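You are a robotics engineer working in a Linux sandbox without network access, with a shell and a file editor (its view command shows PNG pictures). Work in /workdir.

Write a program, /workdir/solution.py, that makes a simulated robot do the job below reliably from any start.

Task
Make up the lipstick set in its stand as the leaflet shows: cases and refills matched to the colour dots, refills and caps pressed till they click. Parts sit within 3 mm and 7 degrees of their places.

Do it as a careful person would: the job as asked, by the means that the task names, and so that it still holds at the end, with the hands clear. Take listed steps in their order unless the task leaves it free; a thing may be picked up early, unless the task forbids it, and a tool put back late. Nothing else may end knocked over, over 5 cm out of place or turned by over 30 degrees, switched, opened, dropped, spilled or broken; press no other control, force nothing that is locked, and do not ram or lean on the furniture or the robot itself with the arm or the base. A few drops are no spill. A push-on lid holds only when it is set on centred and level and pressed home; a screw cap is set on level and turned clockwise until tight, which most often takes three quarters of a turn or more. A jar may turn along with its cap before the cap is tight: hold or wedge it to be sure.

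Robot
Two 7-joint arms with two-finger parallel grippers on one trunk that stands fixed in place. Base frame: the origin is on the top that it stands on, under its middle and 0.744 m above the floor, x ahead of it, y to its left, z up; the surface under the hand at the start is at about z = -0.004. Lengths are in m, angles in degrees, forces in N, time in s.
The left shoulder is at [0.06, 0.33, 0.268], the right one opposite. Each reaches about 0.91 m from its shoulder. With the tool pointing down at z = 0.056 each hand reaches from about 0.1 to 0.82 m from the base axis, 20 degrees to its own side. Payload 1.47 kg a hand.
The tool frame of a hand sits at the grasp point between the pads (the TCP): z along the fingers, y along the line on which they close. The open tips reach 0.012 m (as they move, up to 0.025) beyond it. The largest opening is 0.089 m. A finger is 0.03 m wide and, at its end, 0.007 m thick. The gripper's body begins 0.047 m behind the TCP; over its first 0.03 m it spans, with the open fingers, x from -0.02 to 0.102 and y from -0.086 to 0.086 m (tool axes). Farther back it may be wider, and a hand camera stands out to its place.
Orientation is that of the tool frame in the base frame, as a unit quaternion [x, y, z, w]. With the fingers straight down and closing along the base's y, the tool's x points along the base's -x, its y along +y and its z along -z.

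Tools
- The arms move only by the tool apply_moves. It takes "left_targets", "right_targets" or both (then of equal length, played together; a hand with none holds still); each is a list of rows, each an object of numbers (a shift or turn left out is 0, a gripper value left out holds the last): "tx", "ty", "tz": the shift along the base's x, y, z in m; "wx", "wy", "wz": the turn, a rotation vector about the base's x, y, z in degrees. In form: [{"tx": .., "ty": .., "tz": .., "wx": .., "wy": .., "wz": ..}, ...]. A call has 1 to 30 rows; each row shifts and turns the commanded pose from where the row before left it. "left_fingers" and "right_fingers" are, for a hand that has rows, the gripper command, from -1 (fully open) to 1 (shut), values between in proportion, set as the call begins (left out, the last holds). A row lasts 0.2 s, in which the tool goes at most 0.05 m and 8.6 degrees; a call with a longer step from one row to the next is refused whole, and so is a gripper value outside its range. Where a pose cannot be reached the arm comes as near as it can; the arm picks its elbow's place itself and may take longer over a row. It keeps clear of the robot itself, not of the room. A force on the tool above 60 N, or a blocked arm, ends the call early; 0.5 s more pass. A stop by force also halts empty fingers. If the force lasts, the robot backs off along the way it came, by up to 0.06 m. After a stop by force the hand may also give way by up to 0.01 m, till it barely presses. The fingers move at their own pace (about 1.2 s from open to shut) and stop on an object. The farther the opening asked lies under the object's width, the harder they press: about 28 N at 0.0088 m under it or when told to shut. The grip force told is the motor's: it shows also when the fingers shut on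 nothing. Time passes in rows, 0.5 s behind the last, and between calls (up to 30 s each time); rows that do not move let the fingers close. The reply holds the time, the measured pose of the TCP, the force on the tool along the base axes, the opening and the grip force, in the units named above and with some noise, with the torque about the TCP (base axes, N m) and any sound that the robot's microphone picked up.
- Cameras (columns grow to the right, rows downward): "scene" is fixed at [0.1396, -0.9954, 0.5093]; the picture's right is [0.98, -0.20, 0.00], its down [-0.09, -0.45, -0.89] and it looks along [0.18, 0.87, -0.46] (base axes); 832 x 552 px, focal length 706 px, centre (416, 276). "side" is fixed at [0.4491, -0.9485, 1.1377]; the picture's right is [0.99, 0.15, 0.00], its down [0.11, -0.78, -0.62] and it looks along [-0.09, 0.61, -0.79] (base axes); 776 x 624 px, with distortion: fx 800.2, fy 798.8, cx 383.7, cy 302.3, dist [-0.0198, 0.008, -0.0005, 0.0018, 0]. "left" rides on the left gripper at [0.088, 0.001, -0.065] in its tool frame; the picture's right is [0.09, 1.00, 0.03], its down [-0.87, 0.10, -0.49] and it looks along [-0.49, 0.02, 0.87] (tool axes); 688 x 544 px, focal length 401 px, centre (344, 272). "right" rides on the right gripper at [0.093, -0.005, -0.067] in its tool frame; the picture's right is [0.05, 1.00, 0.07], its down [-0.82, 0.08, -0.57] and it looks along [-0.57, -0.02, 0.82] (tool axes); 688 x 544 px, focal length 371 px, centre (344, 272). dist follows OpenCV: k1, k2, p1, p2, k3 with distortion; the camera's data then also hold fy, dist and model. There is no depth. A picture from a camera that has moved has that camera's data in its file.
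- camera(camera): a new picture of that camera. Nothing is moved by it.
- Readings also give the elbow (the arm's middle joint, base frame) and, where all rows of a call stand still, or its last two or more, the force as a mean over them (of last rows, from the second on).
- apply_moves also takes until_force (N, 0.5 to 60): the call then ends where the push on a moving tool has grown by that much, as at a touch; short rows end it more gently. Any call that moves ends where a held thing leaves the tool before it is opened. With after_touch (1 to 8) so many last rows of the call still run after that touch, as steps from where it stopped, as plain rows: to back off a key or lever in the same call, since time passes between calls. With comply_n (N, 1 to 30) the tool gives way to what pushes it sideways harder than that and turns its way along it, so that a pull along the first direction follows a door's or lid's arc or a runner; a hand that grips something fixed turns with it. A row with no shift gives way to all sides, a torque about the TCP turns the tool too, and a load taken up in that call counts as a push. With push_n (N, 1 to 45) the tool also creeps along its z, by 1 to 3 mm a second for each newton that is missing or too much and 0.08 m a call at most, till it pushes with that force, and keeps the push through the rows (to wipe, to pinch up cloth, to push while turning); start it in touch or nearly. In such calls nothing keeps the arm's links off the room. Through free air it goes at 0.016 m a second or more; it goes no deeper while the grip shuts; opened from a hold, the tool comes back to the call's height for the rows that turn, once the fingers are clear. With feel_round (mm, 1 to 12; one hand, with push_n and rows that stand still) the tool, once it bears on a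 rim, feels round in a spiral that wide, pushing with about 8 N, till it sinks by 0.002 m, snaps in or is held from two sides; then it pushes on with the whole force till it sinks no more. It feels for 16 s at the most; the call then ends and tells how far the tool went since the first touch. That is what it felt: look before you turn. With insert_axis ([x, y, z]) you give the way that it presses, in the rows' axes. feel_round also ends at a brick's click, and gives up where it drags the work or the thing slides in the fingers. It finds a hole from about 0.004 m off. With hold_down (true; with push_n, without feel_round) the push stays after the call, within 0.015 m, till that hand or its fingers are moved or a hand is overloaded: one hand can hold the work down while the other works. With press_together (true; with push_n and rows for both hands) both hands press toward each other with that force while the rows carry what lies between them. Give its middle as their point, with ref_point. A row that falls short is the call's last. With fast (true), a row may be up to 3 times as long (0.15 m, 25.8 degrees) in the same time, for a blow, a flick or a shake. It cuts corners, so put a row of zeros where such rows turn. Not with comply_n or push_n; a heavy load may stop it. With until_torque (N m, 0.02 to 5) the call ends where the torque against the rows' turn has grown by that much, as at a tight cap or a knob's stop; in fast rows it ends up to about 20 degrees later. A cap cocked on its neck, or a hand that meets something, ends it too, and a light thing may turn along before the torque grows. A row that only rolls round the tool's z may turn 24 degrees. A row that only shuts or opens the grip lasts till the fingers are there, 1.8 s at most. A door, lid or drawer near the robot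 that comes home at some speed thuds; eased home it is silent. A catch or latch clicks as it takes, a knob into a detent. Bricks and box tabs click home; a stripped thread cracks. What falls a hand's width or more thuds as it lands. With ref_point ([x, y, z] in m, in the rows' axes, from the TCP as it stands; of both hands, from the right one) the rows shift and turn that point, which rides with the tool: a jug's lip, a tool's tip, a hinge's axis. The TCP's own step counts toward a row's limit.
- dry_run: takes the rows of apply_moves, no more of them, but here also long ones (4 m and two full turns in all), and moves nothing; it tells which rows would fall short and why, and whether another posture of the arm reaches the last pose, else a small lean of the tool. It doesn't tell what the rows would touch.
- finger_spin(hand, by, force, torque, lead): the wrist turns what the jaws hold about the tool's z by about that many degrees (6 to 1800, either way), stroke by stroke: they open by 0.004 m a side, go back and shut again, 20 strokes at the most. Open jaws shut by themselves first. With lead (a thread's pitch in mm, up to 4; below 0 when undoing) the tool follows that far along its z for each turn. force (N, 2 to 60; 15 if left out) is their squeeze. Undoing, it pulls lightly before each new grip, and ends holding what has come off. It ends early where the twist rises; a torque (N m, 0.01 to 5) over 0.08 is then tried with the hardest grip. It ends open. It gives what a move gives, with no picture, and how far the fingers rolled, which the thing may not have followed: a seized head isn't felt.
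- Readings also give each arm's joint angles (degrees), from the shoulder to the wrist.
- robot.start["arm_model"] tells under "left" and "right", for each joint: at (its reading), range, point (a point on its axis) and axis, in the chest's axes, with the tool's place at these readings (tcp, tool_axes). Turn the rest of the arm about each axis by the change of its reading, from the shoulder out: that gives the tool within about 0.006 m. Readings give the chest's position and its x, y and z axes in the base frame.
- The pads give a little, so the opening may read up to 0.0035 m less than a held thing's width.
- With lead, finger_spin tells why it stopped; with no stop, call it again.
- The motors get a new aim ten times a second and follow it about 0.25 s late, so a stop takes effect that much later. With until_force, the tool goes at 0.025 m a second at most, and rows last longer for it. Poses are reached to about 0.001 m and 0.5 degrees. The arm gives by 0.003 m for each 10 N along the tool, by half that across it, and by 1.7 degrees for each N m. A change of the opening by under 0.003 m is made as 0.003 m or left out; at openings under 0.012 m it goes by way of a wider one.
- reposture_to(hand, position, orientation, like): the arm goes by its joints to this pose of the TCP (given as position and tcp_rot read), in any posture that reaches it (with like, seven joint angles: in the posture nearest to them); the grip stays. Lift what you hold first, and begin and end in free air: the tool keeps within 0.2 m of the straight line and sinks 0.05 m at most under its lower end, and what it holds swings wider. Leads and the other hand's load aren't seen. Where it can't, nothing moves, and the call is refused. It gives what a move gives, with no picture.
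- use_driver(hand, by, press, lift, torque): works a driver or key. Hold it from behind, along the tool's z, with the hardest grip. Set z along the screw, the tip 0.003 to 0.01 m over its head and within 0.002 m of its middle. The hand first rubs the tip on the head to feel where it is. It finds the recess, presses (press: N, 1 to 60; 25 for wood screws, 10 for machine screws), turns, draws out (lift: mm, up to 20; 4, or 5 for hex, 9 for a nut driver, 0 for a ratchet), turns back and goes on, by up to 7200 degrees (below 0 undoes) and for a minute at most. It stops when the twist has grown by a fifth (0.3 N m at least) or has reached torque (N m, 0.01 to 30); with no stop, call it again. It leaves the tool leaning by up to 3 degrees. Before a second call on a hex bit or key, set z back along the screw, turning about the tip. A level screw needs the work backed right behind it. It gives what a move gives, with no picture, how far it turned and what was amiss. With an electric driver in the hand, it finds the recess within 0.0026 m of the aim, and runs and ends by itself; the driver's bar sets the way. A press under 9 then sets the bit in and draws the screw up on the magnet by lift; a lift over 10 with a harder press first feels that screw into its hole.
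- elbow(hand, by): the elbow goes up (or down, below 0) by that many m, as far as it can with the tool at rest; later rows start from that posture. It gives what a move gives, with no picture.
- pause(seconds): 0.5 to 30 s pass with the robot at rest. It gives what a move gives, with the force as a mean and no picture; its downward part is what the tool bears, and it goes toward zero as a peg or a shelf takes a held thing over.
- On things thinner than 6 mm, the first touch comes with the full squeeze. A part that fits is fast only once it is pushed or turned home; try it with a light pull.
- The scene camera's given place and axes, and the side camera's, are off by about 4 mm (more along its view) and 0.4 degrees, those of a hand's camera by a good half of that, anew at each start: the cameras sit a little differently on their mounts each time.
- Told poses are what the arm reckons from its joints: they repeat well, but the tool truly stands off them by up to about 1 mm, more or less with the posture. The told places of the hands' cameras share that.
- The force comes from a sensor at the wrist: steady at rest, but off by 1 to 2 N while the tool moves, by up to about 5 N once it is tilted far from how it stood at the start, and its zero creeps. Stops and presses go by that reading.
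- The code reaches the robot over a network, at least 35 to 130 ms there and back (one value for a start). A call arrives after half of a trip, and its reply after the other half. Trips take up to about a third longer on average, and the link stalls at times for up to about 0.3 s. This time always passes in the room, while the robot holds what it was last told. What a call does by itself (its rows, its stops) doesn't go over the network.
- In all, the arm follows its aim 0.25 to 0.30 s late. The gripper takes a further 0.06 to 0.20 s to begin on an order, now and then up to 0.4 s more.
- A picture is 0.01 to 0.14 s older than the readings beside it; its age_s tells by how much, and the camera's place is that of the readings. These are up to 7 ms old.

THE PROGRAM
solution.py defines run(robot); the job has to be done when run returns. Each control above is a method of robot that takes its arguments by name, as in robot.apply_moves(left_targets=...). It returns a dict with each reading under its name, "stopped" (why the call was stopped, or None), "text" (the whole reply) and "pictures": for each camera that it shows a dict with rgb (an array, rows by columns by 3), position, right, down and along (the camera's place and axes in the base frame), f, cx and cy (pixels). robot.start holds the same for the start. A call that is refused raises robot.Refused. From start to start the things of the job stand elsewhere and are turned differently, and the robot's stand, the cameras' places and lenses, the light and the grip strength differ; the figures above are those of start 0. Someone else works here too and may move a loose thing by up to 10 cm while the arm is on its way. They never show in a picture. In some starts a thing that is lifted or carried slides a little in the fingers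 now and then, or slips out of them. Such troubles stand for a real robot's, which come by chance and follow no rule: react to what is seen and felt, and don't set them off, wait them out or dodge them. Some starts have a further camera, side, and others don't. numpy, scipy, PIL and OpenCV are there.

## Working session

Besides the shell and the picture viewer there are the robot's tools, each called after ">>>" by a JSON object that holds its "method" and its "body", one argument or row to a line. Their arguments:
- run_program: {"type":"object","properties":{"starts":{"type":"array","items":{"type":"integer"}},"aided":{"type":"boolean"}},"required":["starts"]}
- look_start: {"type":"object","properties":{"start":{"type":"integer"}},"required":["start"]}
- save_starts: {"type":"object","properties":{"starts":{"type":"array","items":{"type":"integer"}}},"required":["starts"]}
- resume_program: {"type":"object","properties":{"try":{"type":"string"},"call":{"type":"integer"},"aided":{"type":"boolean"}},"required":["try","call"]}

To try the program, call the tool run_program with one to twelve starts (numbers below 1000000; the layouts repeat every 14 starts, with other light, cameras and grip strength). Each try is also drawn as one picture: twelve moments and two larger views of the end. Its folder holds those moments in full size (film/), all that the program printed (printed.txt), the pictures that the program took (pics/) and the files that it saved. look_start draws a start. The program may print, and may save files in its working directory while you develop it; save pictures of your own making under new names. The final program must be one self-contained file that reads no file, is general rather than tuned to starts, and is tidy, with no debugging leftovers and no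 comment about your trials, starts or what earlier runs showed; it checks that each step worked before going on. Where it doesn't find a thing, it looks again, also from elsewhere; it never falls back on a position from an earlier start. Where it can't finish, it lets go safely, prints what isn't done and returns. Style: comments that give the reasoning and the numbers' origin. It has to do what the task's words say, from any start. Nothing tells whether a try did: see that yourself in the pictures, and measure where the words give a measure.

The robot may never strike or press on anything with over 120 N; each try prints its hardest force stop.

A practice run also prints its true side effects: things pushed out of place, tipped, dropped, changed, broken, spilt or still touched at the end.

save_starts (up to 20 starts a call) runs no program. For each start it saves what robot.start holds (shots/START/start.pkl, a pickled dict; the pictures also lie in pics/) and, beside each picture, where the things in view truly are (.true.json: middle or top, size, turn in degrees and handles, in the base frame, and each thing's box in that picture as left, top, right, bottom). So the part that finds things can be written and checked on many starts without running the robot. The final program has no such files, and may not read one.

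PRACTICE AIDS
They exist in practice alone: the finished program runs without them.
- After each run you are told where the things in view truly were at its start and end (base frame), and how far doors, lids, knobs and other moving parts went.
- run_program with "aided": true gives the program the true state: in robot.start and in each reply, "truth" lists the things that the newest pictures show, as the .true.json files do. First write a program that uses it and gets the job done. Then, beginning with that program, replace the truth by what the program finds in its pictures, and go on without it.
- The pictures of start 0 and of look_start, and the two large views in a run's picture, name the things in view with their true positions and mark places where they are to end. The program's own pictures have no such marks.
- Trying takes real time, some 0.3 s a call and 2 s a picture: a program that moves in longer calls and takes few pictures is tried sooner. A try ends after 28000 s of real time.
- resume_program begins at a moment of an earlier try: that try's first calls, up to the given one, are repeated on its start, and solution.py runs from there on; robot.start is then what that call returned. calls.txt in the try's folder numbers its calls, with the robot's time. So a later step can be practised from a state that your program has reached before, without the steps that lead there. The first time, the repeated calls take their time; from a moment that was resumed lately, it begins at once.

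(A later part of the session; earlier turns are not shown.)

```bash
cd /workdir && cat src/a_geometry.py src/b_things.py
```

```text
"""Make up the lipstick set in the leaflet's order: cases, refills, caps, brush.

The hand cameras find everything. A part that stands upright is taken from above and
put straight in. A part that lies is taken from above by its foot and passed to the
other hand, which grips its head along the axis: so every insertion is a straight push
down. All lengths are in m, angles in radians unless a name says otherwise.
"""
import copy
import itertools
import re
from collections import Counter
from dataclasses import dataclass, field, replace

import cv2
import numpy as np
from scipy import ndimage
from scipy.optimize import linear_sum_assignment
from scipy.spatial.distance import cdist
from scipy.spatial.transform import Rotation

# --------------------------------------------------------------------------- geometry

X, Y, Z = np.eye(3)
DEG = np.pi / 180
TOOL_DOWN = np.diag([-1., 1., -1.])
HANDS = ('left', 'right')
OTHER = {'left': 'right', 'right': 'left'}
NO_SPHERES = np.zeros((0, 4))
RANDOM = np.random.default_rng(0)


class Setback(Exception):
    """A step did not work out; the caller looks again and tries another way."""


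def unit(v):
    return v / np.maximum(np.linalg.norm(v, axis=-1, keepdims=True), 1e-12)


def length(v):
    return np.linalg.norm(v, axis=-1)


def turn(axis, angle):
    """Rotation matrices about coordinate axis 0, 1 or 2."""
    angle = np.asarray(angle, float)
    i, j = (axis + 1) % 3, (axis + 2) % 3
    R = np.zeros(angle.shape + (3, 3))
    R[..., axis, axis] = 1
    R[..., i, i] = R[..., j, j] = np.cos(angle)
    R[..., j, i] = np.sin(angle)
    R[..., i, j] = -R[..., j, i]
    return R


def heading(angle):
    return turn(2, angle)[..., 0]


def grid(*ranges):
    """Every combination of the given values, one to a row."""
    return np.stack(np.meshgrid(*ranges, indexing='ij'), -1).reshape(-1, len(ranges))


def frame(z, y):
    """The orientation with this z axis and with its y axis as near to y as can be."""
    x = unit(np.cross(y, z))
    return np.stack([x, np.cross(unit(z), x), unit(z) + 0 * x], -1)


def rotation_between(R_from, R_to):
    return Rotation.from_matrix(R_to @ R_from.T).as_rotvec()


def beads(start, end, radius):
    """Spheres (x, y, z, radius) strung closely enough to stand for a capsule."""
    count = int(np.ceil(length(np.subtract(end, start)) / (1.1 * radius))) + 1
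    return np.c_[np.linspace(start, end, count), np.full(count, radius)]


def with_radii(centres, radii):
    return np.concatenate([centres, np.broadcast_to(radii[:, None], centres.shape[:-1] + (1,))], -1)


def placed(spheres, p, R):
    """Spheres given in a frame, for one or many poses p, R of that frame."""
    return with_radii(spheres[:, :3] @ np.swapaxes(R, -1, -2) + p[..., None, :], spheres[:, 3])


def gaps_to(spheres, others):
    """Each sphere's gap to the nearest of the others."""
    gaps = (cdist(spheres.reshape(-1, 4)[:, :3], others[:, :3]) - others[:, 3]).min(1, initial=9)
    return gaps.reshape(spheres.shape[:-1]) - spheres[..., 3]


def climb(score, start, spread, rounds=14, count=160):
    """The values near 'start' that score best, and their score: each round draws round the best of the last."""
    middle, shape = np.array(start, float), np.diag(spread)
    for _ in range(rounds):
        draws = middle + RANDOM.normal(size=(count, len(shape))) @ shape
        best = draws[np.argsort(-score(draws))[:count // 8]]
        middle, shape = best.mean(0), (best - middle) / np.sqrt(len(best))
    return middle, score(middle[None])[0]


# --------------------------------------------------------------------------- the robot

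# The right arm with all joints at zero, from its shoulder; this is robot.start's
# arm_model turned back to zero. Its axes are z and y in turn. The left arm is its
# mirror image and reads the same angles.
SHOULDER = np.array([0.06, -0.33, 0.268])
JOINT_POINTS = np.array([[0, 0, 0], [0, 0, 0], [0, 0, .293], [.0525, 0, .293],
                         [-.025, 0, .6355], [-.025, 0, .6355], [-.101, 0, .7325]])
TCP_AT_ZERO = np.array([-.101, 0, .8823])
TOOL_AT_ZERO = np.diag([-1., -1., 1.])
JOINT_RANGE = DEG * np.array([[-175, 175], [-116, 118], [-175, 175], [-3, 181],
                              [-175, 175], [-95, 178], [-175, 175]])
MIRROR = {'right': np.array([1., 1., 1.]), 'left': np.array([1., -1., 1.])}
FULL_OPENING = 0.089
PAD_HALF_WIDTH = 0.016

# Capsules (link, from, to, radius) that follow the arm's outline in the fixed cameras.
ARM_CAPSULES = [
    (0, (0, 0, -.25), (0, 0, -.1), .050), (0, (0, 0, -.05), (0, 0, 0), .052),
    (1, (0, -.015, 0), (0, .075, 0), .052),
    (2, (0, .08, .03), (0, .08, .125), .045), (2, (0, .04, .125), (0, .04, .125), .048),
    (2, (0, 0, .125), (0, 0, .22), .048),
    (3, (.026, .01, .257), (.026, .01, .257), .048),
    (3, (.0525, .02, .293), (.0525, -.065, .293), .048),
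    (4, (.027, -.075, .325), (-.025, -.075, .39), .040),
    (4, (-.025, -.04, .39), (-.025, -.04, .39), .045),
    (4, (-.025, 0, .395), (-.025, 0, .49), .045),
    (5, (-.025, -.04, .53), (-.025, -.04, .53), .033),
    (5, (-.025, -.07, .565), (-.025, -.07, .6), .033),
    (5, (-.025, -.055, .6355), (-.025, .01, .6355), .043),
    (6, (-.063, 0, .6355), (-.063, 0, .6355), .043),
    (6, (-.101, 0, .63), (-.101, 0, .72), .043)]
ARM_SPHERES = np.vstack([beads(a, b, r) for _, a, b, r in ARM_CAPSULES])
ARM_LINKS = np.concatenate([[k] * len(beads(a, b, r)) for k, a, b, r in ARM_CAPSULES])
# The camera mast between the arms, and the plugs behind the arms' feet.
MAST_SPHERES = np.vstack([
    beads((0, 0, 0), (0, 0, .04), .054), beads((-.1, 0, .105), (.05, 0, .105), .028),
    beads((-.02, 0, .13), (-.155, 0, .65), .03), beads((-.155, 0, .7), (-.13, 0, .81), .06),
    [(-.01, .33, .04, .035), (-.01, -.33, .04, .035)]])
# dry_run tells that the robot keeps 16 mm from its links, and out of a zone at their feet.
LINK_GUARD = .016
FOOT_GUARDS = np.vstack([beads((.081, y, .055), (.072, y, .1), .066) for y in (.33, -.33)])


def link_frames(q):
    """Rotation and shift of each link of the right arm, for postures q (..., 7)."""
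    R = np.broadcast_to(np.eye(3), q.shape[:-1] + (3, 3))
    t = np.broadcast_to(SHOULDER, q.shape[:-1] + (3,))
    frames = [(R, t)]
    for i, point in enumerate(JOINT_POINTS):
        turned = R @ turn(2 - i % 2, q[..., i])
        R, t = turned, t + (R - turned) @ point
        frames.append((R, t))
    return frames


def link_spheres(hand, q, guard=0.):
    centres = np.concatenate([ARM_SPHERES[ARM_LINKS == k, :3] @ np.swapaxes(R, -1, -2) + t[..., None, :]
                              for k, (R, t) in enumerate(link_frames(q))], -2)
    return with_radii(centres * MIRROR[hand], ARM_SPHERES[:, 3] + guard)


def tool_pose(hand, q):
    R, t = link_frames(q)[7]
    m = MIRROR[hand]
    return (R @ TCP_AT_ZERO + t) * m, R @ TOOL_AT_ZERO * np.outer(m, m)


def jacobian(hand, q):
    """Shift (rows 0-2) and turn (rows 3-5) of the tool for each joint's turn."""
    frames = link_frames(q)
    tcp = frames[7][0] @ TCP_AT_ZERO + frames[7][1]
    axes = np.array([R[:, 2 - i % 2] for i, (R, _) in enumerate(frames[:7])])
    points = np.array([R @ p + t for p, (R, t) in zip(JOINT_POINTS, frames)])
    m = MIRROR[hand]
    return np.c_[np.cross(axes, tcp - points) * m, axes * m * m[1]].T


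def give(hand, q):
    """Shift and turn of the tool for each newton that pushes it up.

    The joints' stiffness (N m a radian) is fitted to the readings under a push of 50 N;
    the 0.3 mm on top is the robot's own figure.
    """
    J = jacobian(hand, q)
    return (J / [1150, 1150, 770, 770, 770, 600, 600]) @ J[2] + np.r_[.0003 * Z, 0, 0, 0]


def joint_room(q):
    """How far the joint nearest to its stop can still turn."""
    return np.minimum(q - JOINT_RANGE[:, 0], JOINT_RANGE[:, 1] - q).min(-1)


def postures(hand, p, R):
    """All postures that put the tool at p, R, with the last joint taken in 5 degree steps.

    That joint fixes the wrist's centre, whose distance from the shoulder fixes the
    elbow's bend; the other angles follow in two times two ways.
    """
    m = MIRROR[hand]
    q7 = np.arange(-165, 166, 5) * DEG
    R6 = (R * np.outer(m, m)) @ TOOL_AT_ZERO @ turn(2, -q7)
    wrist = p * m - SHOULDER + R6 @ (JOINT_POINTS[5] - TCP_AT_ZERO)
    upper, fore = JOINT_POINTS[3], JOINT_POINTS[4] - JOINT_POINTS[3]
    a, b = length(upper), length(fore)
    found = []
    with np.errstate(invalid='ignore'):
        q4 = np.arccos(upper @ fore / (a * b)) + np.arccos(
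            (length(wrist) ** 2 - a * a - b * b) / (2 * a * b))
        s4 = (-turn(1, -q4) @ upper - fore).T       # the shoulder as link 4 sees it
        s6 = -np.einsum('nji,nj->in', R6, wrist)    # and as link 6 does
        for flip, side in itertools.product((1, -1), repeat=2):
            q6 = flip * np.arccos(s4[2] / np.hypot(s6[0], s6[2])) - np.arctan2(s6[0], s6[2])
            q5 = np.arctan2(0, s4[0]) - np.arctan2(s6[1], np.cos(q6) * s6[0] + np.sin(q6) * s6[2])
            R3 = R6 @ turn(1, -q6) @ turn(2, -q5) @ turn(1, -q4)
            found.append(np.c_[np.arctan2(side * R3[:, 1, 2], side * R3[:, 0, 2]),
                               side * np.arccos(R3[:, 2, 2]),
                               np.arctan2(side * R3[:, 2, 1], -side * R3[:, 2, 0]), q4, q5, q6, q7])
        middle = JOINT_RANGE.mean(1)
        q = (np.vstack(found) - middle + np.pi) % (2 * np.pi) - np.pi + middle
        return q[joint_room(q) > 3 * DEG]


def follow_line(hand, q, p, R):
    """Postures along a straight tool move, with the least joint motion as the robot does it.

    Gives None where the line cannot be followed.
    """
    p0, R0 = tool_pose(hand, q)
    swing = rotation_between(R0, R)
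    path = [q]
    for t in np.linspace(0, 1, int(max(length(p - p0) / .008, length(swing) / .06)) + 2)[1:]:
        for _ in range(2):
            at, facing = tool_pose(hand, q)
            error = np.r_[p0 + t * (p - p0) - at,
                          rotation_between(facing, Rotation.from_rotvec(t * swing).as_matrix() @ R0)]
            J = jacobian(hand, q)
            q = q + J.T @ np.linalg.solve(J @ J.T + 1e-5 * np.eye(6), error)
        if joint_room(q) < DEG or length(error) > .003 or np.abs(q - path[-1]).max() > .2:
            return None
        path.append(q)


def tip_reach(opening):
    """How far the fingertips stand past the TCP; they swing on links 55 mm long."""
    return np.sqrt(.055 ** 2 - (opening / 2 - .009) ** 2) - .030


def pad_corners(opening):
    """The pad on the tool's +y side; it is 32 mm wide, 39 mm long and 6.5 mm thick."""
    return grid((-PAD_HALF_WIDTH, PAD_HALF_WIDTH), (0, .0065), (-.039, 0)) + [0, opening / 2, tip_reach(opening)]


def hand_spheres(opening):
    """The gripper in its tool frame, as measured with the other hand's camera."""
    tip, y = tip_reach(opening), opening / 2
    finger = np.array(
        [(x, y + .0033, tip - .0033, .0033) for x in np.linspace(-.0127, .0127, 5)]      # pad
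        + [(x, y + .0033, tip - z, .0033) for x in (-.0127, .0127) for z in (.011, .019, .027, .035)]
        + [(0, y + .007, tip - z, .007) for z in (.015, .025, .035)]                     # its rib
        + [(x, y + .011, tip - .048, .010) for x in (-.007, .007)]                       # knuckle
        + [(0, .5 * y + .016, -.038, .013), (0, y + .028, tip - .058, .010),             # links
           (0, .8 * y + .043, tip - .071, .013)])
    body = ([(x, s, -.066, .021) for x in (-.007, .014) for s in (-.033, 0, .033)]
            + [(.002, -.018, -.095, .035), (.002, .018, -.095, .035), (0, 0, -.13, .045),
               (-.04, 0, -.093, .023), (-.04, 0, -.112, .023),                           # box
               (.052, 0, -.111, .013), (.073, 0, -.095, .013), (.097, 0, -.078, .026)])  # camera
    return np.vstack([finger, finger * [1, -1, 1, 1], body])




# --------------------------------------------------------------------------- the things

# Sizes were measured in the hand cameras' pictures and hold for a stand 0.22 m long.
# All things of the set scale with the stand, whose length is measured at every start.

@dataclass(frozen=True)
class Kind:
    name: str
    zones: tuple    # (upper end, radius, surface) of each cylinder, from the foot up
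    stands: bool    # whether it is laid out on its foot
    gold: float     # height of the middle of its largest gold band
    seat: float     # height of the foot over the stand's top when the part is home
    mouth: float    # height there of the rim that it has to pass
    hold: float     # height over the foot at which the fingertips end when it is put in


CASE = Kind('case', ((.026, .0100, 'colour'), (.0283, .0100, 'gold'), (.0402, .0082, 'gold')),
            stands=True, gold=.033, seat=-.0154, mouth=0, hold=.021)
REFILL = Kind('refill', ((.0214, .0064, 'gold'), (.0296, .0064, 'colour'), (.0337, .0064, 'gold'),
                         (.046, .0054, 'colour')),
              stands=False, gold=.011, seat=.0060, mouth=.0246, hold=.025)
CAP = Kind('cap', ((.0043, .0108, 'gold'), (.0455, .0107, 'clear')),
           stands=False, gold=.003, seat=.0130, mouth=.0246, hold=.024)
BRUSH = Kind('brush', ((.057, .0056, 'black'), (.068, .0053, 'gold'), (.079, .0038, 'gold'),
                       (.0905, .002, 'any')),
             stands=True, gold=.067, seat=-.0154, mouth=0, hold=.040)
KINDS = (CASE, REFILL, CAP, BRUSH)      # in the leaflet's order

STAND_SIZE = np.array([.220, .067, .0249])
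SOCKETS = np.array([(x, .008, STAND_SIZE[2]) for x in (-.084, -.041, .002, .045, .088)])
DOTS = SOCKETS[:4] - .028 * Y
HOLDER_SIZE = np.array([.210, .043, .0154])
HOLES = np.array([(x, 0, .005) for x in (-.084, -.042, 0, .042, .084)])     # their floors
EASEL_SIZE = np.array([.185, .403, .255])
# The table stands in a corner, with a wall just behind its far and its left edge.
TABLE_SIZE = np.array([.825, 1.255, 0])
WALL_GAP = .01
# The plate under each arm, level with the base frame, and the arm's flange on it.
FOOT_PLATE = np.array([.170, .128, .02])
FLANGES = np.vstack([np.c_[(SHOULDER * [1, 1, 0] + .053 * heading(np.arange(24) * 15 * DEG)) * m,
                           np.full(24, .010)] for m in MIRROR.values()])


@dataclass(eq=False)
class Part:
    """A case, refill, cap or brush; the axis points from the foot to the head."""
    kind: Kind
    foot: np.ndarray
    axis: np.ndarray
    scale: float
    tints: list = field(default_factory=list)       # (slant, tint) of each look at its colour

    @property
    def height(self):
        return self.kind.zones[-1][0] * self.scale

    @property
    def width(self):
        return 2 * self.kind.zones[0][1] * self.scale

    @property
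    def firm(self):
        """The length from the foot up to the lipstick or the bristles."""
        return self.kind.zones[-2 if self.kind in (REFILL, BRUSH) else -1][0] * self.scale

    @property
    def middle(self):
        return self.at(self.height / 2)

    @property
    def tint(self):
        """A glossy side seen at a glance mirrors the table, so the squarest looks count most."""
        slants, tints = zip(*self.tints or [(1, (0, 0))])
        return np.average(tints, 0, np.sin(slants) ** 12)

    def at(self, height):
        return self.foot + height * self.axis

    def moved(self, p, R):
        return replace(self, foot=R @ self.foot + p, axis=R @ self.axis)

    def seen_from(self, p, R):
        return self.moved(-R.T @ p, R.T)

    def spheres(self):
        return beads(self.at(self.width / 3), self.at(self.height - self.width / 3), .53 * self.width)


@dataclass
class Block:
    """A box that stands level: the middle of its underside, its turn and its size."""
    foot: np.ndarray
    yaw: float
    size: np.ndarray

    def to_world(self, local):
        return self.foot + np.asarray(local) @ turn(2, self.yaw).T

    def to_local(self, points):
        return (points - self.foot) @ turn(2, self.yaw)

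    def corners(self, margin=0.):
        return self.to_world(grid((-.5, .5), (-.5, .5), (0, 1)) * (self.size + [2 * margin, 2 * margin, 0]))

    def inset(self, points):
        """How far points lie inside the outline seen from above."""
        return (self.size[:2] / 2 - np.abs(self.to_local(points)[..., :2])).min(-1)

    def distance(self, points):
        over = np.abs(self.to_local(points) - Z * self.size[2] / 2) - self.size / 2
        return length(np.maximum(over, 0)) + np.minimum(over.max(-1), 0)


class Stand(Block):
    @property
    def scale(self):
        return self.size[0] / STAND_SIZE[0]

    def over_socket(self, socket, height=0.):
        return self.to_world((SOCKETS[socket] + height * Z) * self.scale)

    def home(self, kind, socket):
        return Part(kind, self.over_socket(socket, kind.seat), Z, self.scale)


class Easel(Block):
    """The leaflet: a board that leans from the near lower edge to the far upper one."""

    def corners(self, margin=0.):
        wedge = np.array([(x, y, z) for x, z in ((-.5, 0), (.5, 0), (.5, 1), (.4, 1)) for y in (-.5, .5)])
        return self.to_world(wedge * (self.size + [2 * margin, 2 * margin, margin]))

    def distance(self, points):
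        board = unit(np.array([-self.size[2], 0, self.size[0]]))
        return np.maximum(super().distance(points), (self.to_local(points) - Z * self.size[2] / 2) @ board)


@dataclass
class Room:
    """All that is known of the surroundings."""
    table: Block = None
    easel: Easel = None
    stand: Stand = None
    holder: Block = None
    scale: float = 1.
    colours: np.ndarray = None                      # the tints of the four dots
    loose: list = field(default_factory=list)
    seated: list = field(default_factory=list)      # (kind, socket)

    @property
    def level(self):
        return self.table.foot[2]

    def blocks(self):
        plates = [Block(SHOULDER * m * [1, 1, 0] - [.007, 0, FOOT_PLATE[2] + .001], 0, FOOT_PLATE)
                  for m in MIRROR.values()]
        return plates + [block for block in (self.stand, self.holder) if block]

    def parts(self):
        return self.loose + [self.stand.home(*place) for place in self.seated]
```

```bash
cd /workdir && cat src/d_arm.py src/h_grasps.py
```

```text
# --------------------------------------------------------------------------- the arms

TOUCH = 4.      # N; twice the force reading's error on the move


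class Slipped(Setback):
    """The fingers no longer hold their part."""


class Refused(Setback):
    """The robot would not make a move; nothing has moved."""


class Arm:
    """One arm: its readings and its moves. Both arms share one dict of readings."""

    def __init__(self, robot, hand, readings, room):
        self.robot, self.hand, self.readings, self.room = robot, hand, readings, room
        self.other = None
        self.load = None                    # the part in the fingers, in the tool frame
        self.clicked = False                # whether a catch was heard to take since this was cleared
        shot = readings['pictures'][hand]   # the camera's pose and its error, in the tool frame too
        self.camera_place = (shot['position'] - self.p) @ self.R
        self.camera_axes = np.array([shot['right'], shot['down'], shot['along']]) @ self.R
        self.camera_error = find_camera_error(Picture(shot), self.p, self.R, self.opening)
        self.camera_white = np.zeros(2)     # shared with its pictures, and set once the stand is seen

    def _reading(self, name):
        return np.asarray(self.readings[f'{self.hand}_{name}'], float)

    q = property(lambda self: self._reading('joint angles') * DEG)
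    p = property(lambda self: self._reading('position'))
    R = property(lambda self: Rotation.from_quat(self._reading('tcp_rot')).as_matrix())
    force = property(lambda self: self._reading('contact_force'))
    opening = property(lambda self: float(self._reading('grip_width')))
    carried = property(lambda self: self.load.moved(self.p, self.R))

    def spheres(self, q=None, guard=LINK_GUARD):
        """The arm as it stands, or all that it fills in the given postures."""
        tool = np.vstack([hand_spheres(self.opening), self.load.spheres() if self.load else NO_SPHERES])
        pose = (self.p, self.R) if q is None else tool_pose(self.hand, q)
        return np.concatenate([link_spheres(self.hand, self.q if q is None else q, guard),
                               placed(tool, *pose)], -2).reshape(-1, 4)

    def call(self, control, **arguments):
        """Run a control of the robot and tell whether it was stopped on the way."""
        try:
            self.readings.update(getattr(self.robot, control)(**arguments))
        except self.robot.Refused as refusal:
            raise Refused(f'{control} was refused: {refusal}') from refusal
        self.clicked |= bool(re.search('heard:.*(snap|click)', self.readings['text']))
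        for arm in (self, self.other):
            if arm.load and arm.opening < .4 * arm.load.width:
                lost, arm.load = arm.carried, None
                raise Slipped(f'the {lost.kind.name} slipped out of the {arm.hand} hand', lost)
        return bool(self.readings['stopped'])

    def rows(self, shift, swing=(0, 0, 0), step=.025):
        """Equal rows for a straight move; a call takes 30, each of 8.6 degrees at most."""
        count = int(np.clip(np.ceil(max(length(shift) / step, length(swing) / (6 * DEG))), 1, 27))
        row = np.r_[shift, np.divide(swing, DEG)] / count
        return [dict(zip(('tx', 'ty', 'tz', 'wx', 'wy', 'wz'), row.tolist()))] * count

    def play(self, rows, **options):
        return self.call('apply_moves', **{f'{self.hand}_targets': rows}, **options)

    def shift(self, shift, swing=(0, 0, 0), step=.025, **options):
        return self.play(self.rows(shift, swing, step), **options)

    def move(self, p, R, step=.025, **options):
        return self.shift(p - self.p, rotation_between(self.R, R), step, **options)

    def can_move(self, p, R):
        reply = self.robot.dry_run(**{f'{self.hand}_targets': self.rows(p - self.p, rotation_between(self.R, R))})
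        return 'fall short' not in reply['text']

    def approach(self, p, R):
        """A straight move that ends at any touch; tells whether it arrived.

        It halts halfway, so that the rest can make up for the joints' friction.
        """
        halfway = p + min(.02, length(self.p - p) / 2) * unit(self.p - p)
        return not (self.move(halfway, R, step=.005, until_force=TOUCH + 1) or self.move(p, R, step=.003, until_force=TOUCH))

    def touch_down(self, lowest):
        """Go straight down till the tool bears on something, at most to this height."""
        self.shift((lowest - self.p[2]) * Z, step=.002, until_force=TOUCH)
        self.unload()

    def rise_to(self, height):
        self.shift((height - self.p[2]) * Z, step=.01)

    def unload(self):
        """Rise till the tool no longer presses down."""
        if self.force[2] > 2:
            self.shift((self.force[2] - 1) * give(self.hand, self.q)[2] * Z)

    def set_opening(self, opening):
        if abs(opening - self.opening) > .002:
            command = float(np.clip(1 - 2 * opening / FULL_OPENING, -1, 1))
            self.play([{}, {}], **{f'{self.hand}_fingers': command})

    def grip(self, part):
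        """Shut the fingers on a part; the opening tells whether it is between them."""
        opening = self.opening
        self.set_opening(0)
        if abs(self.opening - part.width) > .003:
            self.set_opening(opening)
            raise Setback(f'the fingers missed the {part.kind.name}')
        held = part.seen_from(self.p, self.R)
        axis = unit(held.axis * [1, 0, 1])
        self.load = replace(held, foot=held.middle * [1, 0, 1] - axis * held.height / 2, axis=axis)

    def release(self, opening):
        self.load = None
        self.set_opening(opening)

    def swing_to(self, q):
        """A straight joint move, halved as often as it takes. Tells whether the arm took this posture."""
        line = np.linspace(self.q, q, 9)
        points, facings = tool_pose(self.hand, line)
        # reposture_to lets the tool stray by 0.2 m and sink by 0.05 m; half of that is used.
        if (length(points - np.linspace(points[0], points[-1], 9)).max() > .1
                or points[[0, -1], 2].min() - points[:, 2].min() > .025):
            return self.swing_to(line[4]) and self.swing_to(q)
        try:
            stopped = self.call('reposture_to', hand=self.hand, position=points[-1].tolist(), like=(q / DEG).tolist(),
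                                orientation=Rotation.from_matrix(facings[-1]).as_quat().tolist())
        except Refused:
            if np.abs(q - self.q).max() > 12 * DEG:
                return self.swing_to(line[4]) and self.swing_to(q)
            stopped = self.move(points[-1], facings[-1])
        if stopped:
            raise Setback(f'the {self.hand} arm was stopped: {self.readings["stopped"]}')
        return length(link_spheres(self.hand, q) - link_spheres(self.hand, self.q)).max() < .04

    def travel(self, goal):
        """Go to a posture by a free route; plan anew where the arm has left it."""
        for _ in range(4):
            space = Space(self.room, self.hand, self.opening, self.other.spheres(), self.load)
            if all(self.swing_to(q) for q in space.route(self.q, goal)):
                return
        raise Setback(f'the {self.hand} arm does not take the posture asked')

    def give_way(self, spheres, gap=.025):
        """Draw back, by the least move, till the arm is well clear of these spheres."""
        if gaps_to(self.spheres()[(ARM_LINKS < 2).sum():], spheres).min() > gap:
            return
        space = Space(self.room, self.hand, self.opening, self.other.spheres(), self.load)
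        q = self.q + RANDOM.normal(size=(6000, 7)) * RANDOM.uniform(.1, 1, (6000, 1)) * [1, .7, .4, .7, .4, .5, .3]
        q = q[(joint_room(q) > 5 * DEG) & plain(self.hand, q) & (tool_pose(self.hand, q)[0][:, 2] > .15)]
        q = q[np.argsort(length((q - self.q) * LEVERS) + .1 * q[:, 2] ** 2)]
        for share in (1, .5, .1):
            for batch in np.array_split(q, 20):
                batch = batch[(space.gaps(batch) > share * ROOMY).all(1)]
                for posture in batch:
                    if gaps_to(self.spheres(posture)[(ARM_LINKS < 2).sum():], spheres).min() > share * (3 * gap + LINK_GUARD) - LINK_GUARD:
                        return self.travel(posture)

    def enter(self, ways, keep_free=NO_SPHERES, other_stays=False):
        """Go to the beginning of the first of these ways that the robot can take, and give that way."""
        failed, trouble = [], Setback(f'no free pose for the {self.hand} arm')
        for way in ways:
            if any(length((way.postures[0] - q) * LEVERS) < .15 for q in failed):
                continue
            try:
                if not other_stays:
                    self.other.give_way(np.vstack([keep_free, self.spheres(np.vstack([
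                        .3 * self.q + .7 * way.postures[0], way.postures[[0, -1]]]))]))
                    if gaps_to(self.spheres(way.postures, guard=0), self.other.spheres()).min() < 0:
                        raise Setback(f'the {self.other.hand} arm cannot make room')
                self.travel(way.postures[0])
                if len(way.poses) == 1 or self.can_move(*way.poses[-1]):
                    return way
            except Slipped:
                raise
            except Setback as setback:
                trouble = setback
            failed.append(way.postures[0])
            if len(failed) == 4:
                break
        raise trouble


# --------------------------------------------------------------------------- tool poses

LIFT = .065     # a straight lift this long clears everything on the table but the brush


def upright(part):
    return abs(part.axis[2]) > .7


def grasps(part, lean, height, across=None, skew=0.):
    """Options to take a loose part at this height over its foot.

    The tool leans in the plane of its pads. 'across' is where on the fingertips' edge the
    part is taken, from the middle toward the lower corner. A lying part may be taken
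    askew: the shutting fingers swing it into line.
    """
    tips = part.at(height)
    if upright(part):
        yaws = np.arange(0, 360, 15) * DEG
        # So near the lower corner that this dips by 2.5 mm only and will clear the stand.
        usual = PAD_HALF_WIDTH - .0025 / max(np.sin(abs(lean)), .0025 / PAD_HALF_WIDTH)
    else:
        yaws = np.arctan2(part.axis[1], part.axis[0]) + skew + np.array([0, np.pi])
        # The tips reach well past the axis, but stay 2 mm over the table.
        tips = tips - Z * min(part.width / 2 - .002, .006)
        usual = PAD_HALF_WIDTH * (lean != 0)
    across = (usual if across is None else across) * (-1 if lean < 0 else 1)
    options = []
    for R in turn(2, yaws) @ TOOL_DOWN @ turn(1, lean):
        p = tips + R @ [across, 0, -tip_reach(part.width)]
        back = Z if part.kind is BRUSH else -R[:, 2]
        options.append(((abs(lean) + 2 * abs(skew)) / (25 * DEG), [(p + LIFT * back, R), (p, R)]))
    return options


def ready_grasps(part):
    """Grasps from which a part can go straight in, or straight to the other hand."""
    if part.axis[2] > .7:
        return [option for lean in np.array([0, 15, -15, 30, -30]) * DEG
                for option in grasps(part, lean, part.kind.hold * part.scale)]
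    return grasps(part, 0, .013 * upright(part))


def makeshift_grasps(part):
    """Grasps good enough to get a part out of a tight place."""
    leans = np.array([0, 10, 20, 30, 45, 60, -10, -20, -30]) * DEG
    if upright(part):
        return [option for lean in leans for across in (None, -.008)
                for option in grasps(part, lean, part.kind.hold * part.scale, across)]
    return [(cost + abs(share - .5), poses) for lean in leans for skew in np.array([0, 15, -15, 30, -30]) * DEG
            for share in ((.2, .5, .8) if lean else (0, .5, 1))
            for cost, poses in grasps(part, lean, share * part.firm, skew=skew)]


def pose_for(load, foot, axis, across):
    """The tool pose that brings a held part there, with the fingers closing along 'across'."""
    R = frame(axis, across) @ frame(load.axis, Y).T
    return foot - R @ load.foot, R


def from_above(pose, height=LIFT):
    return [(pose[0] + height * Z, pose[1]), pose]


def held_by_head(part, hold=None):
    """A part in the tool frame, lined up with the fingers, whose tips end at this height over its foot."""
    return replace(part, foot=Z * (tip_reach(part.width) + (hold or part.kind.hold * part.scale)), axis=-Z)


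def insertions(stand, load, socket):
    """Options to put a held part in; best with the camera over the dots, where nothing hides them."""
    home = stand.home(load.kind, socket)
    return [(.25 * (1 + np.sin(yaw)) + .5 * (abs(np.sin(yaw)) < .45),
             from_above(pose_for(load, home.foot, Z, -heading(stand.yaw + yaw + 90 * DEG)), max(LIFT, load.height - .005)))
            for yaw in np.arange(0, 360, 15) * DEG]


def offerings(load, hand):
    """Options to hold a part out between the arms, its head toward the other hand."""
    options = []
    for x, y, z, bearing, rise in grid((.24, .30, .36), (-.06, .02, .10), (.13, .19, .27), (70, 90, 110), (0, 25, 45, 60)):
        place, axis = MIRROR[OTHER[hand]] * np.array([(x, y, z), turn(2, -bearing * DEG) @ turn(1, -rise * DEG) @ X])
        for across in (np.cross(Z, axis), np.cross(axis, Z)):
            p, R = pose_for(load, place, axis, across)
            # Best with both tools pointing downward alike, and low, where a part has not far to fall.
            if R[2, 2] < .05:
                options.append((2 * abs(R[2, 2] + axis[2]) + 5 * z + 2 * abs(y - .02), [(p, R)]))
    return options


def receptions(part, giver_R):
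    """Options to take a part by its head, with the fingers crossed over those that hold it."""
    poses = [pose_for(held_by_head(part), part.foot, part.axis, side * giver_R[:, 1]) for side in (1, -1)]
    return [(0, [(p + (part.height - part.kind.hold + .02) * part.axis, R), (p, R)]) for p, R in poses]


def resting_places(room, p, R, part):
    """Options to put a part down in the open, as it was picked up with the tool at p, R."""
    spots = grid(np.arange(.2, .45, .025), np.arange(-.4, .41, .025), [part.middle[2]])
    things = np.vstack([MAST_SPHERES, FOOT_GUARDS] + [other.spheres() for other in room.loose])
    clear = np.min([block.distance(spots) for block in room.blocks()] + [
        -room.easel.inset(spots) - .03, room.table.inset(spots), gaps_to(with_radii(spots, np.zeros(1)), things)], 0)
    costs = 25 * np.maximum(.08 - clear, 0) + 2 * length(spots - .3 * X) + length(spots - part.middle)
    return [(costs[i], from_above((spots[i] + spin @ (p - part.middle), spin @ R)))
            for i in np.argsort(costs)[:30:2] for spin in turn(2, np.arange(0, 360, 45) * DEG)]
```

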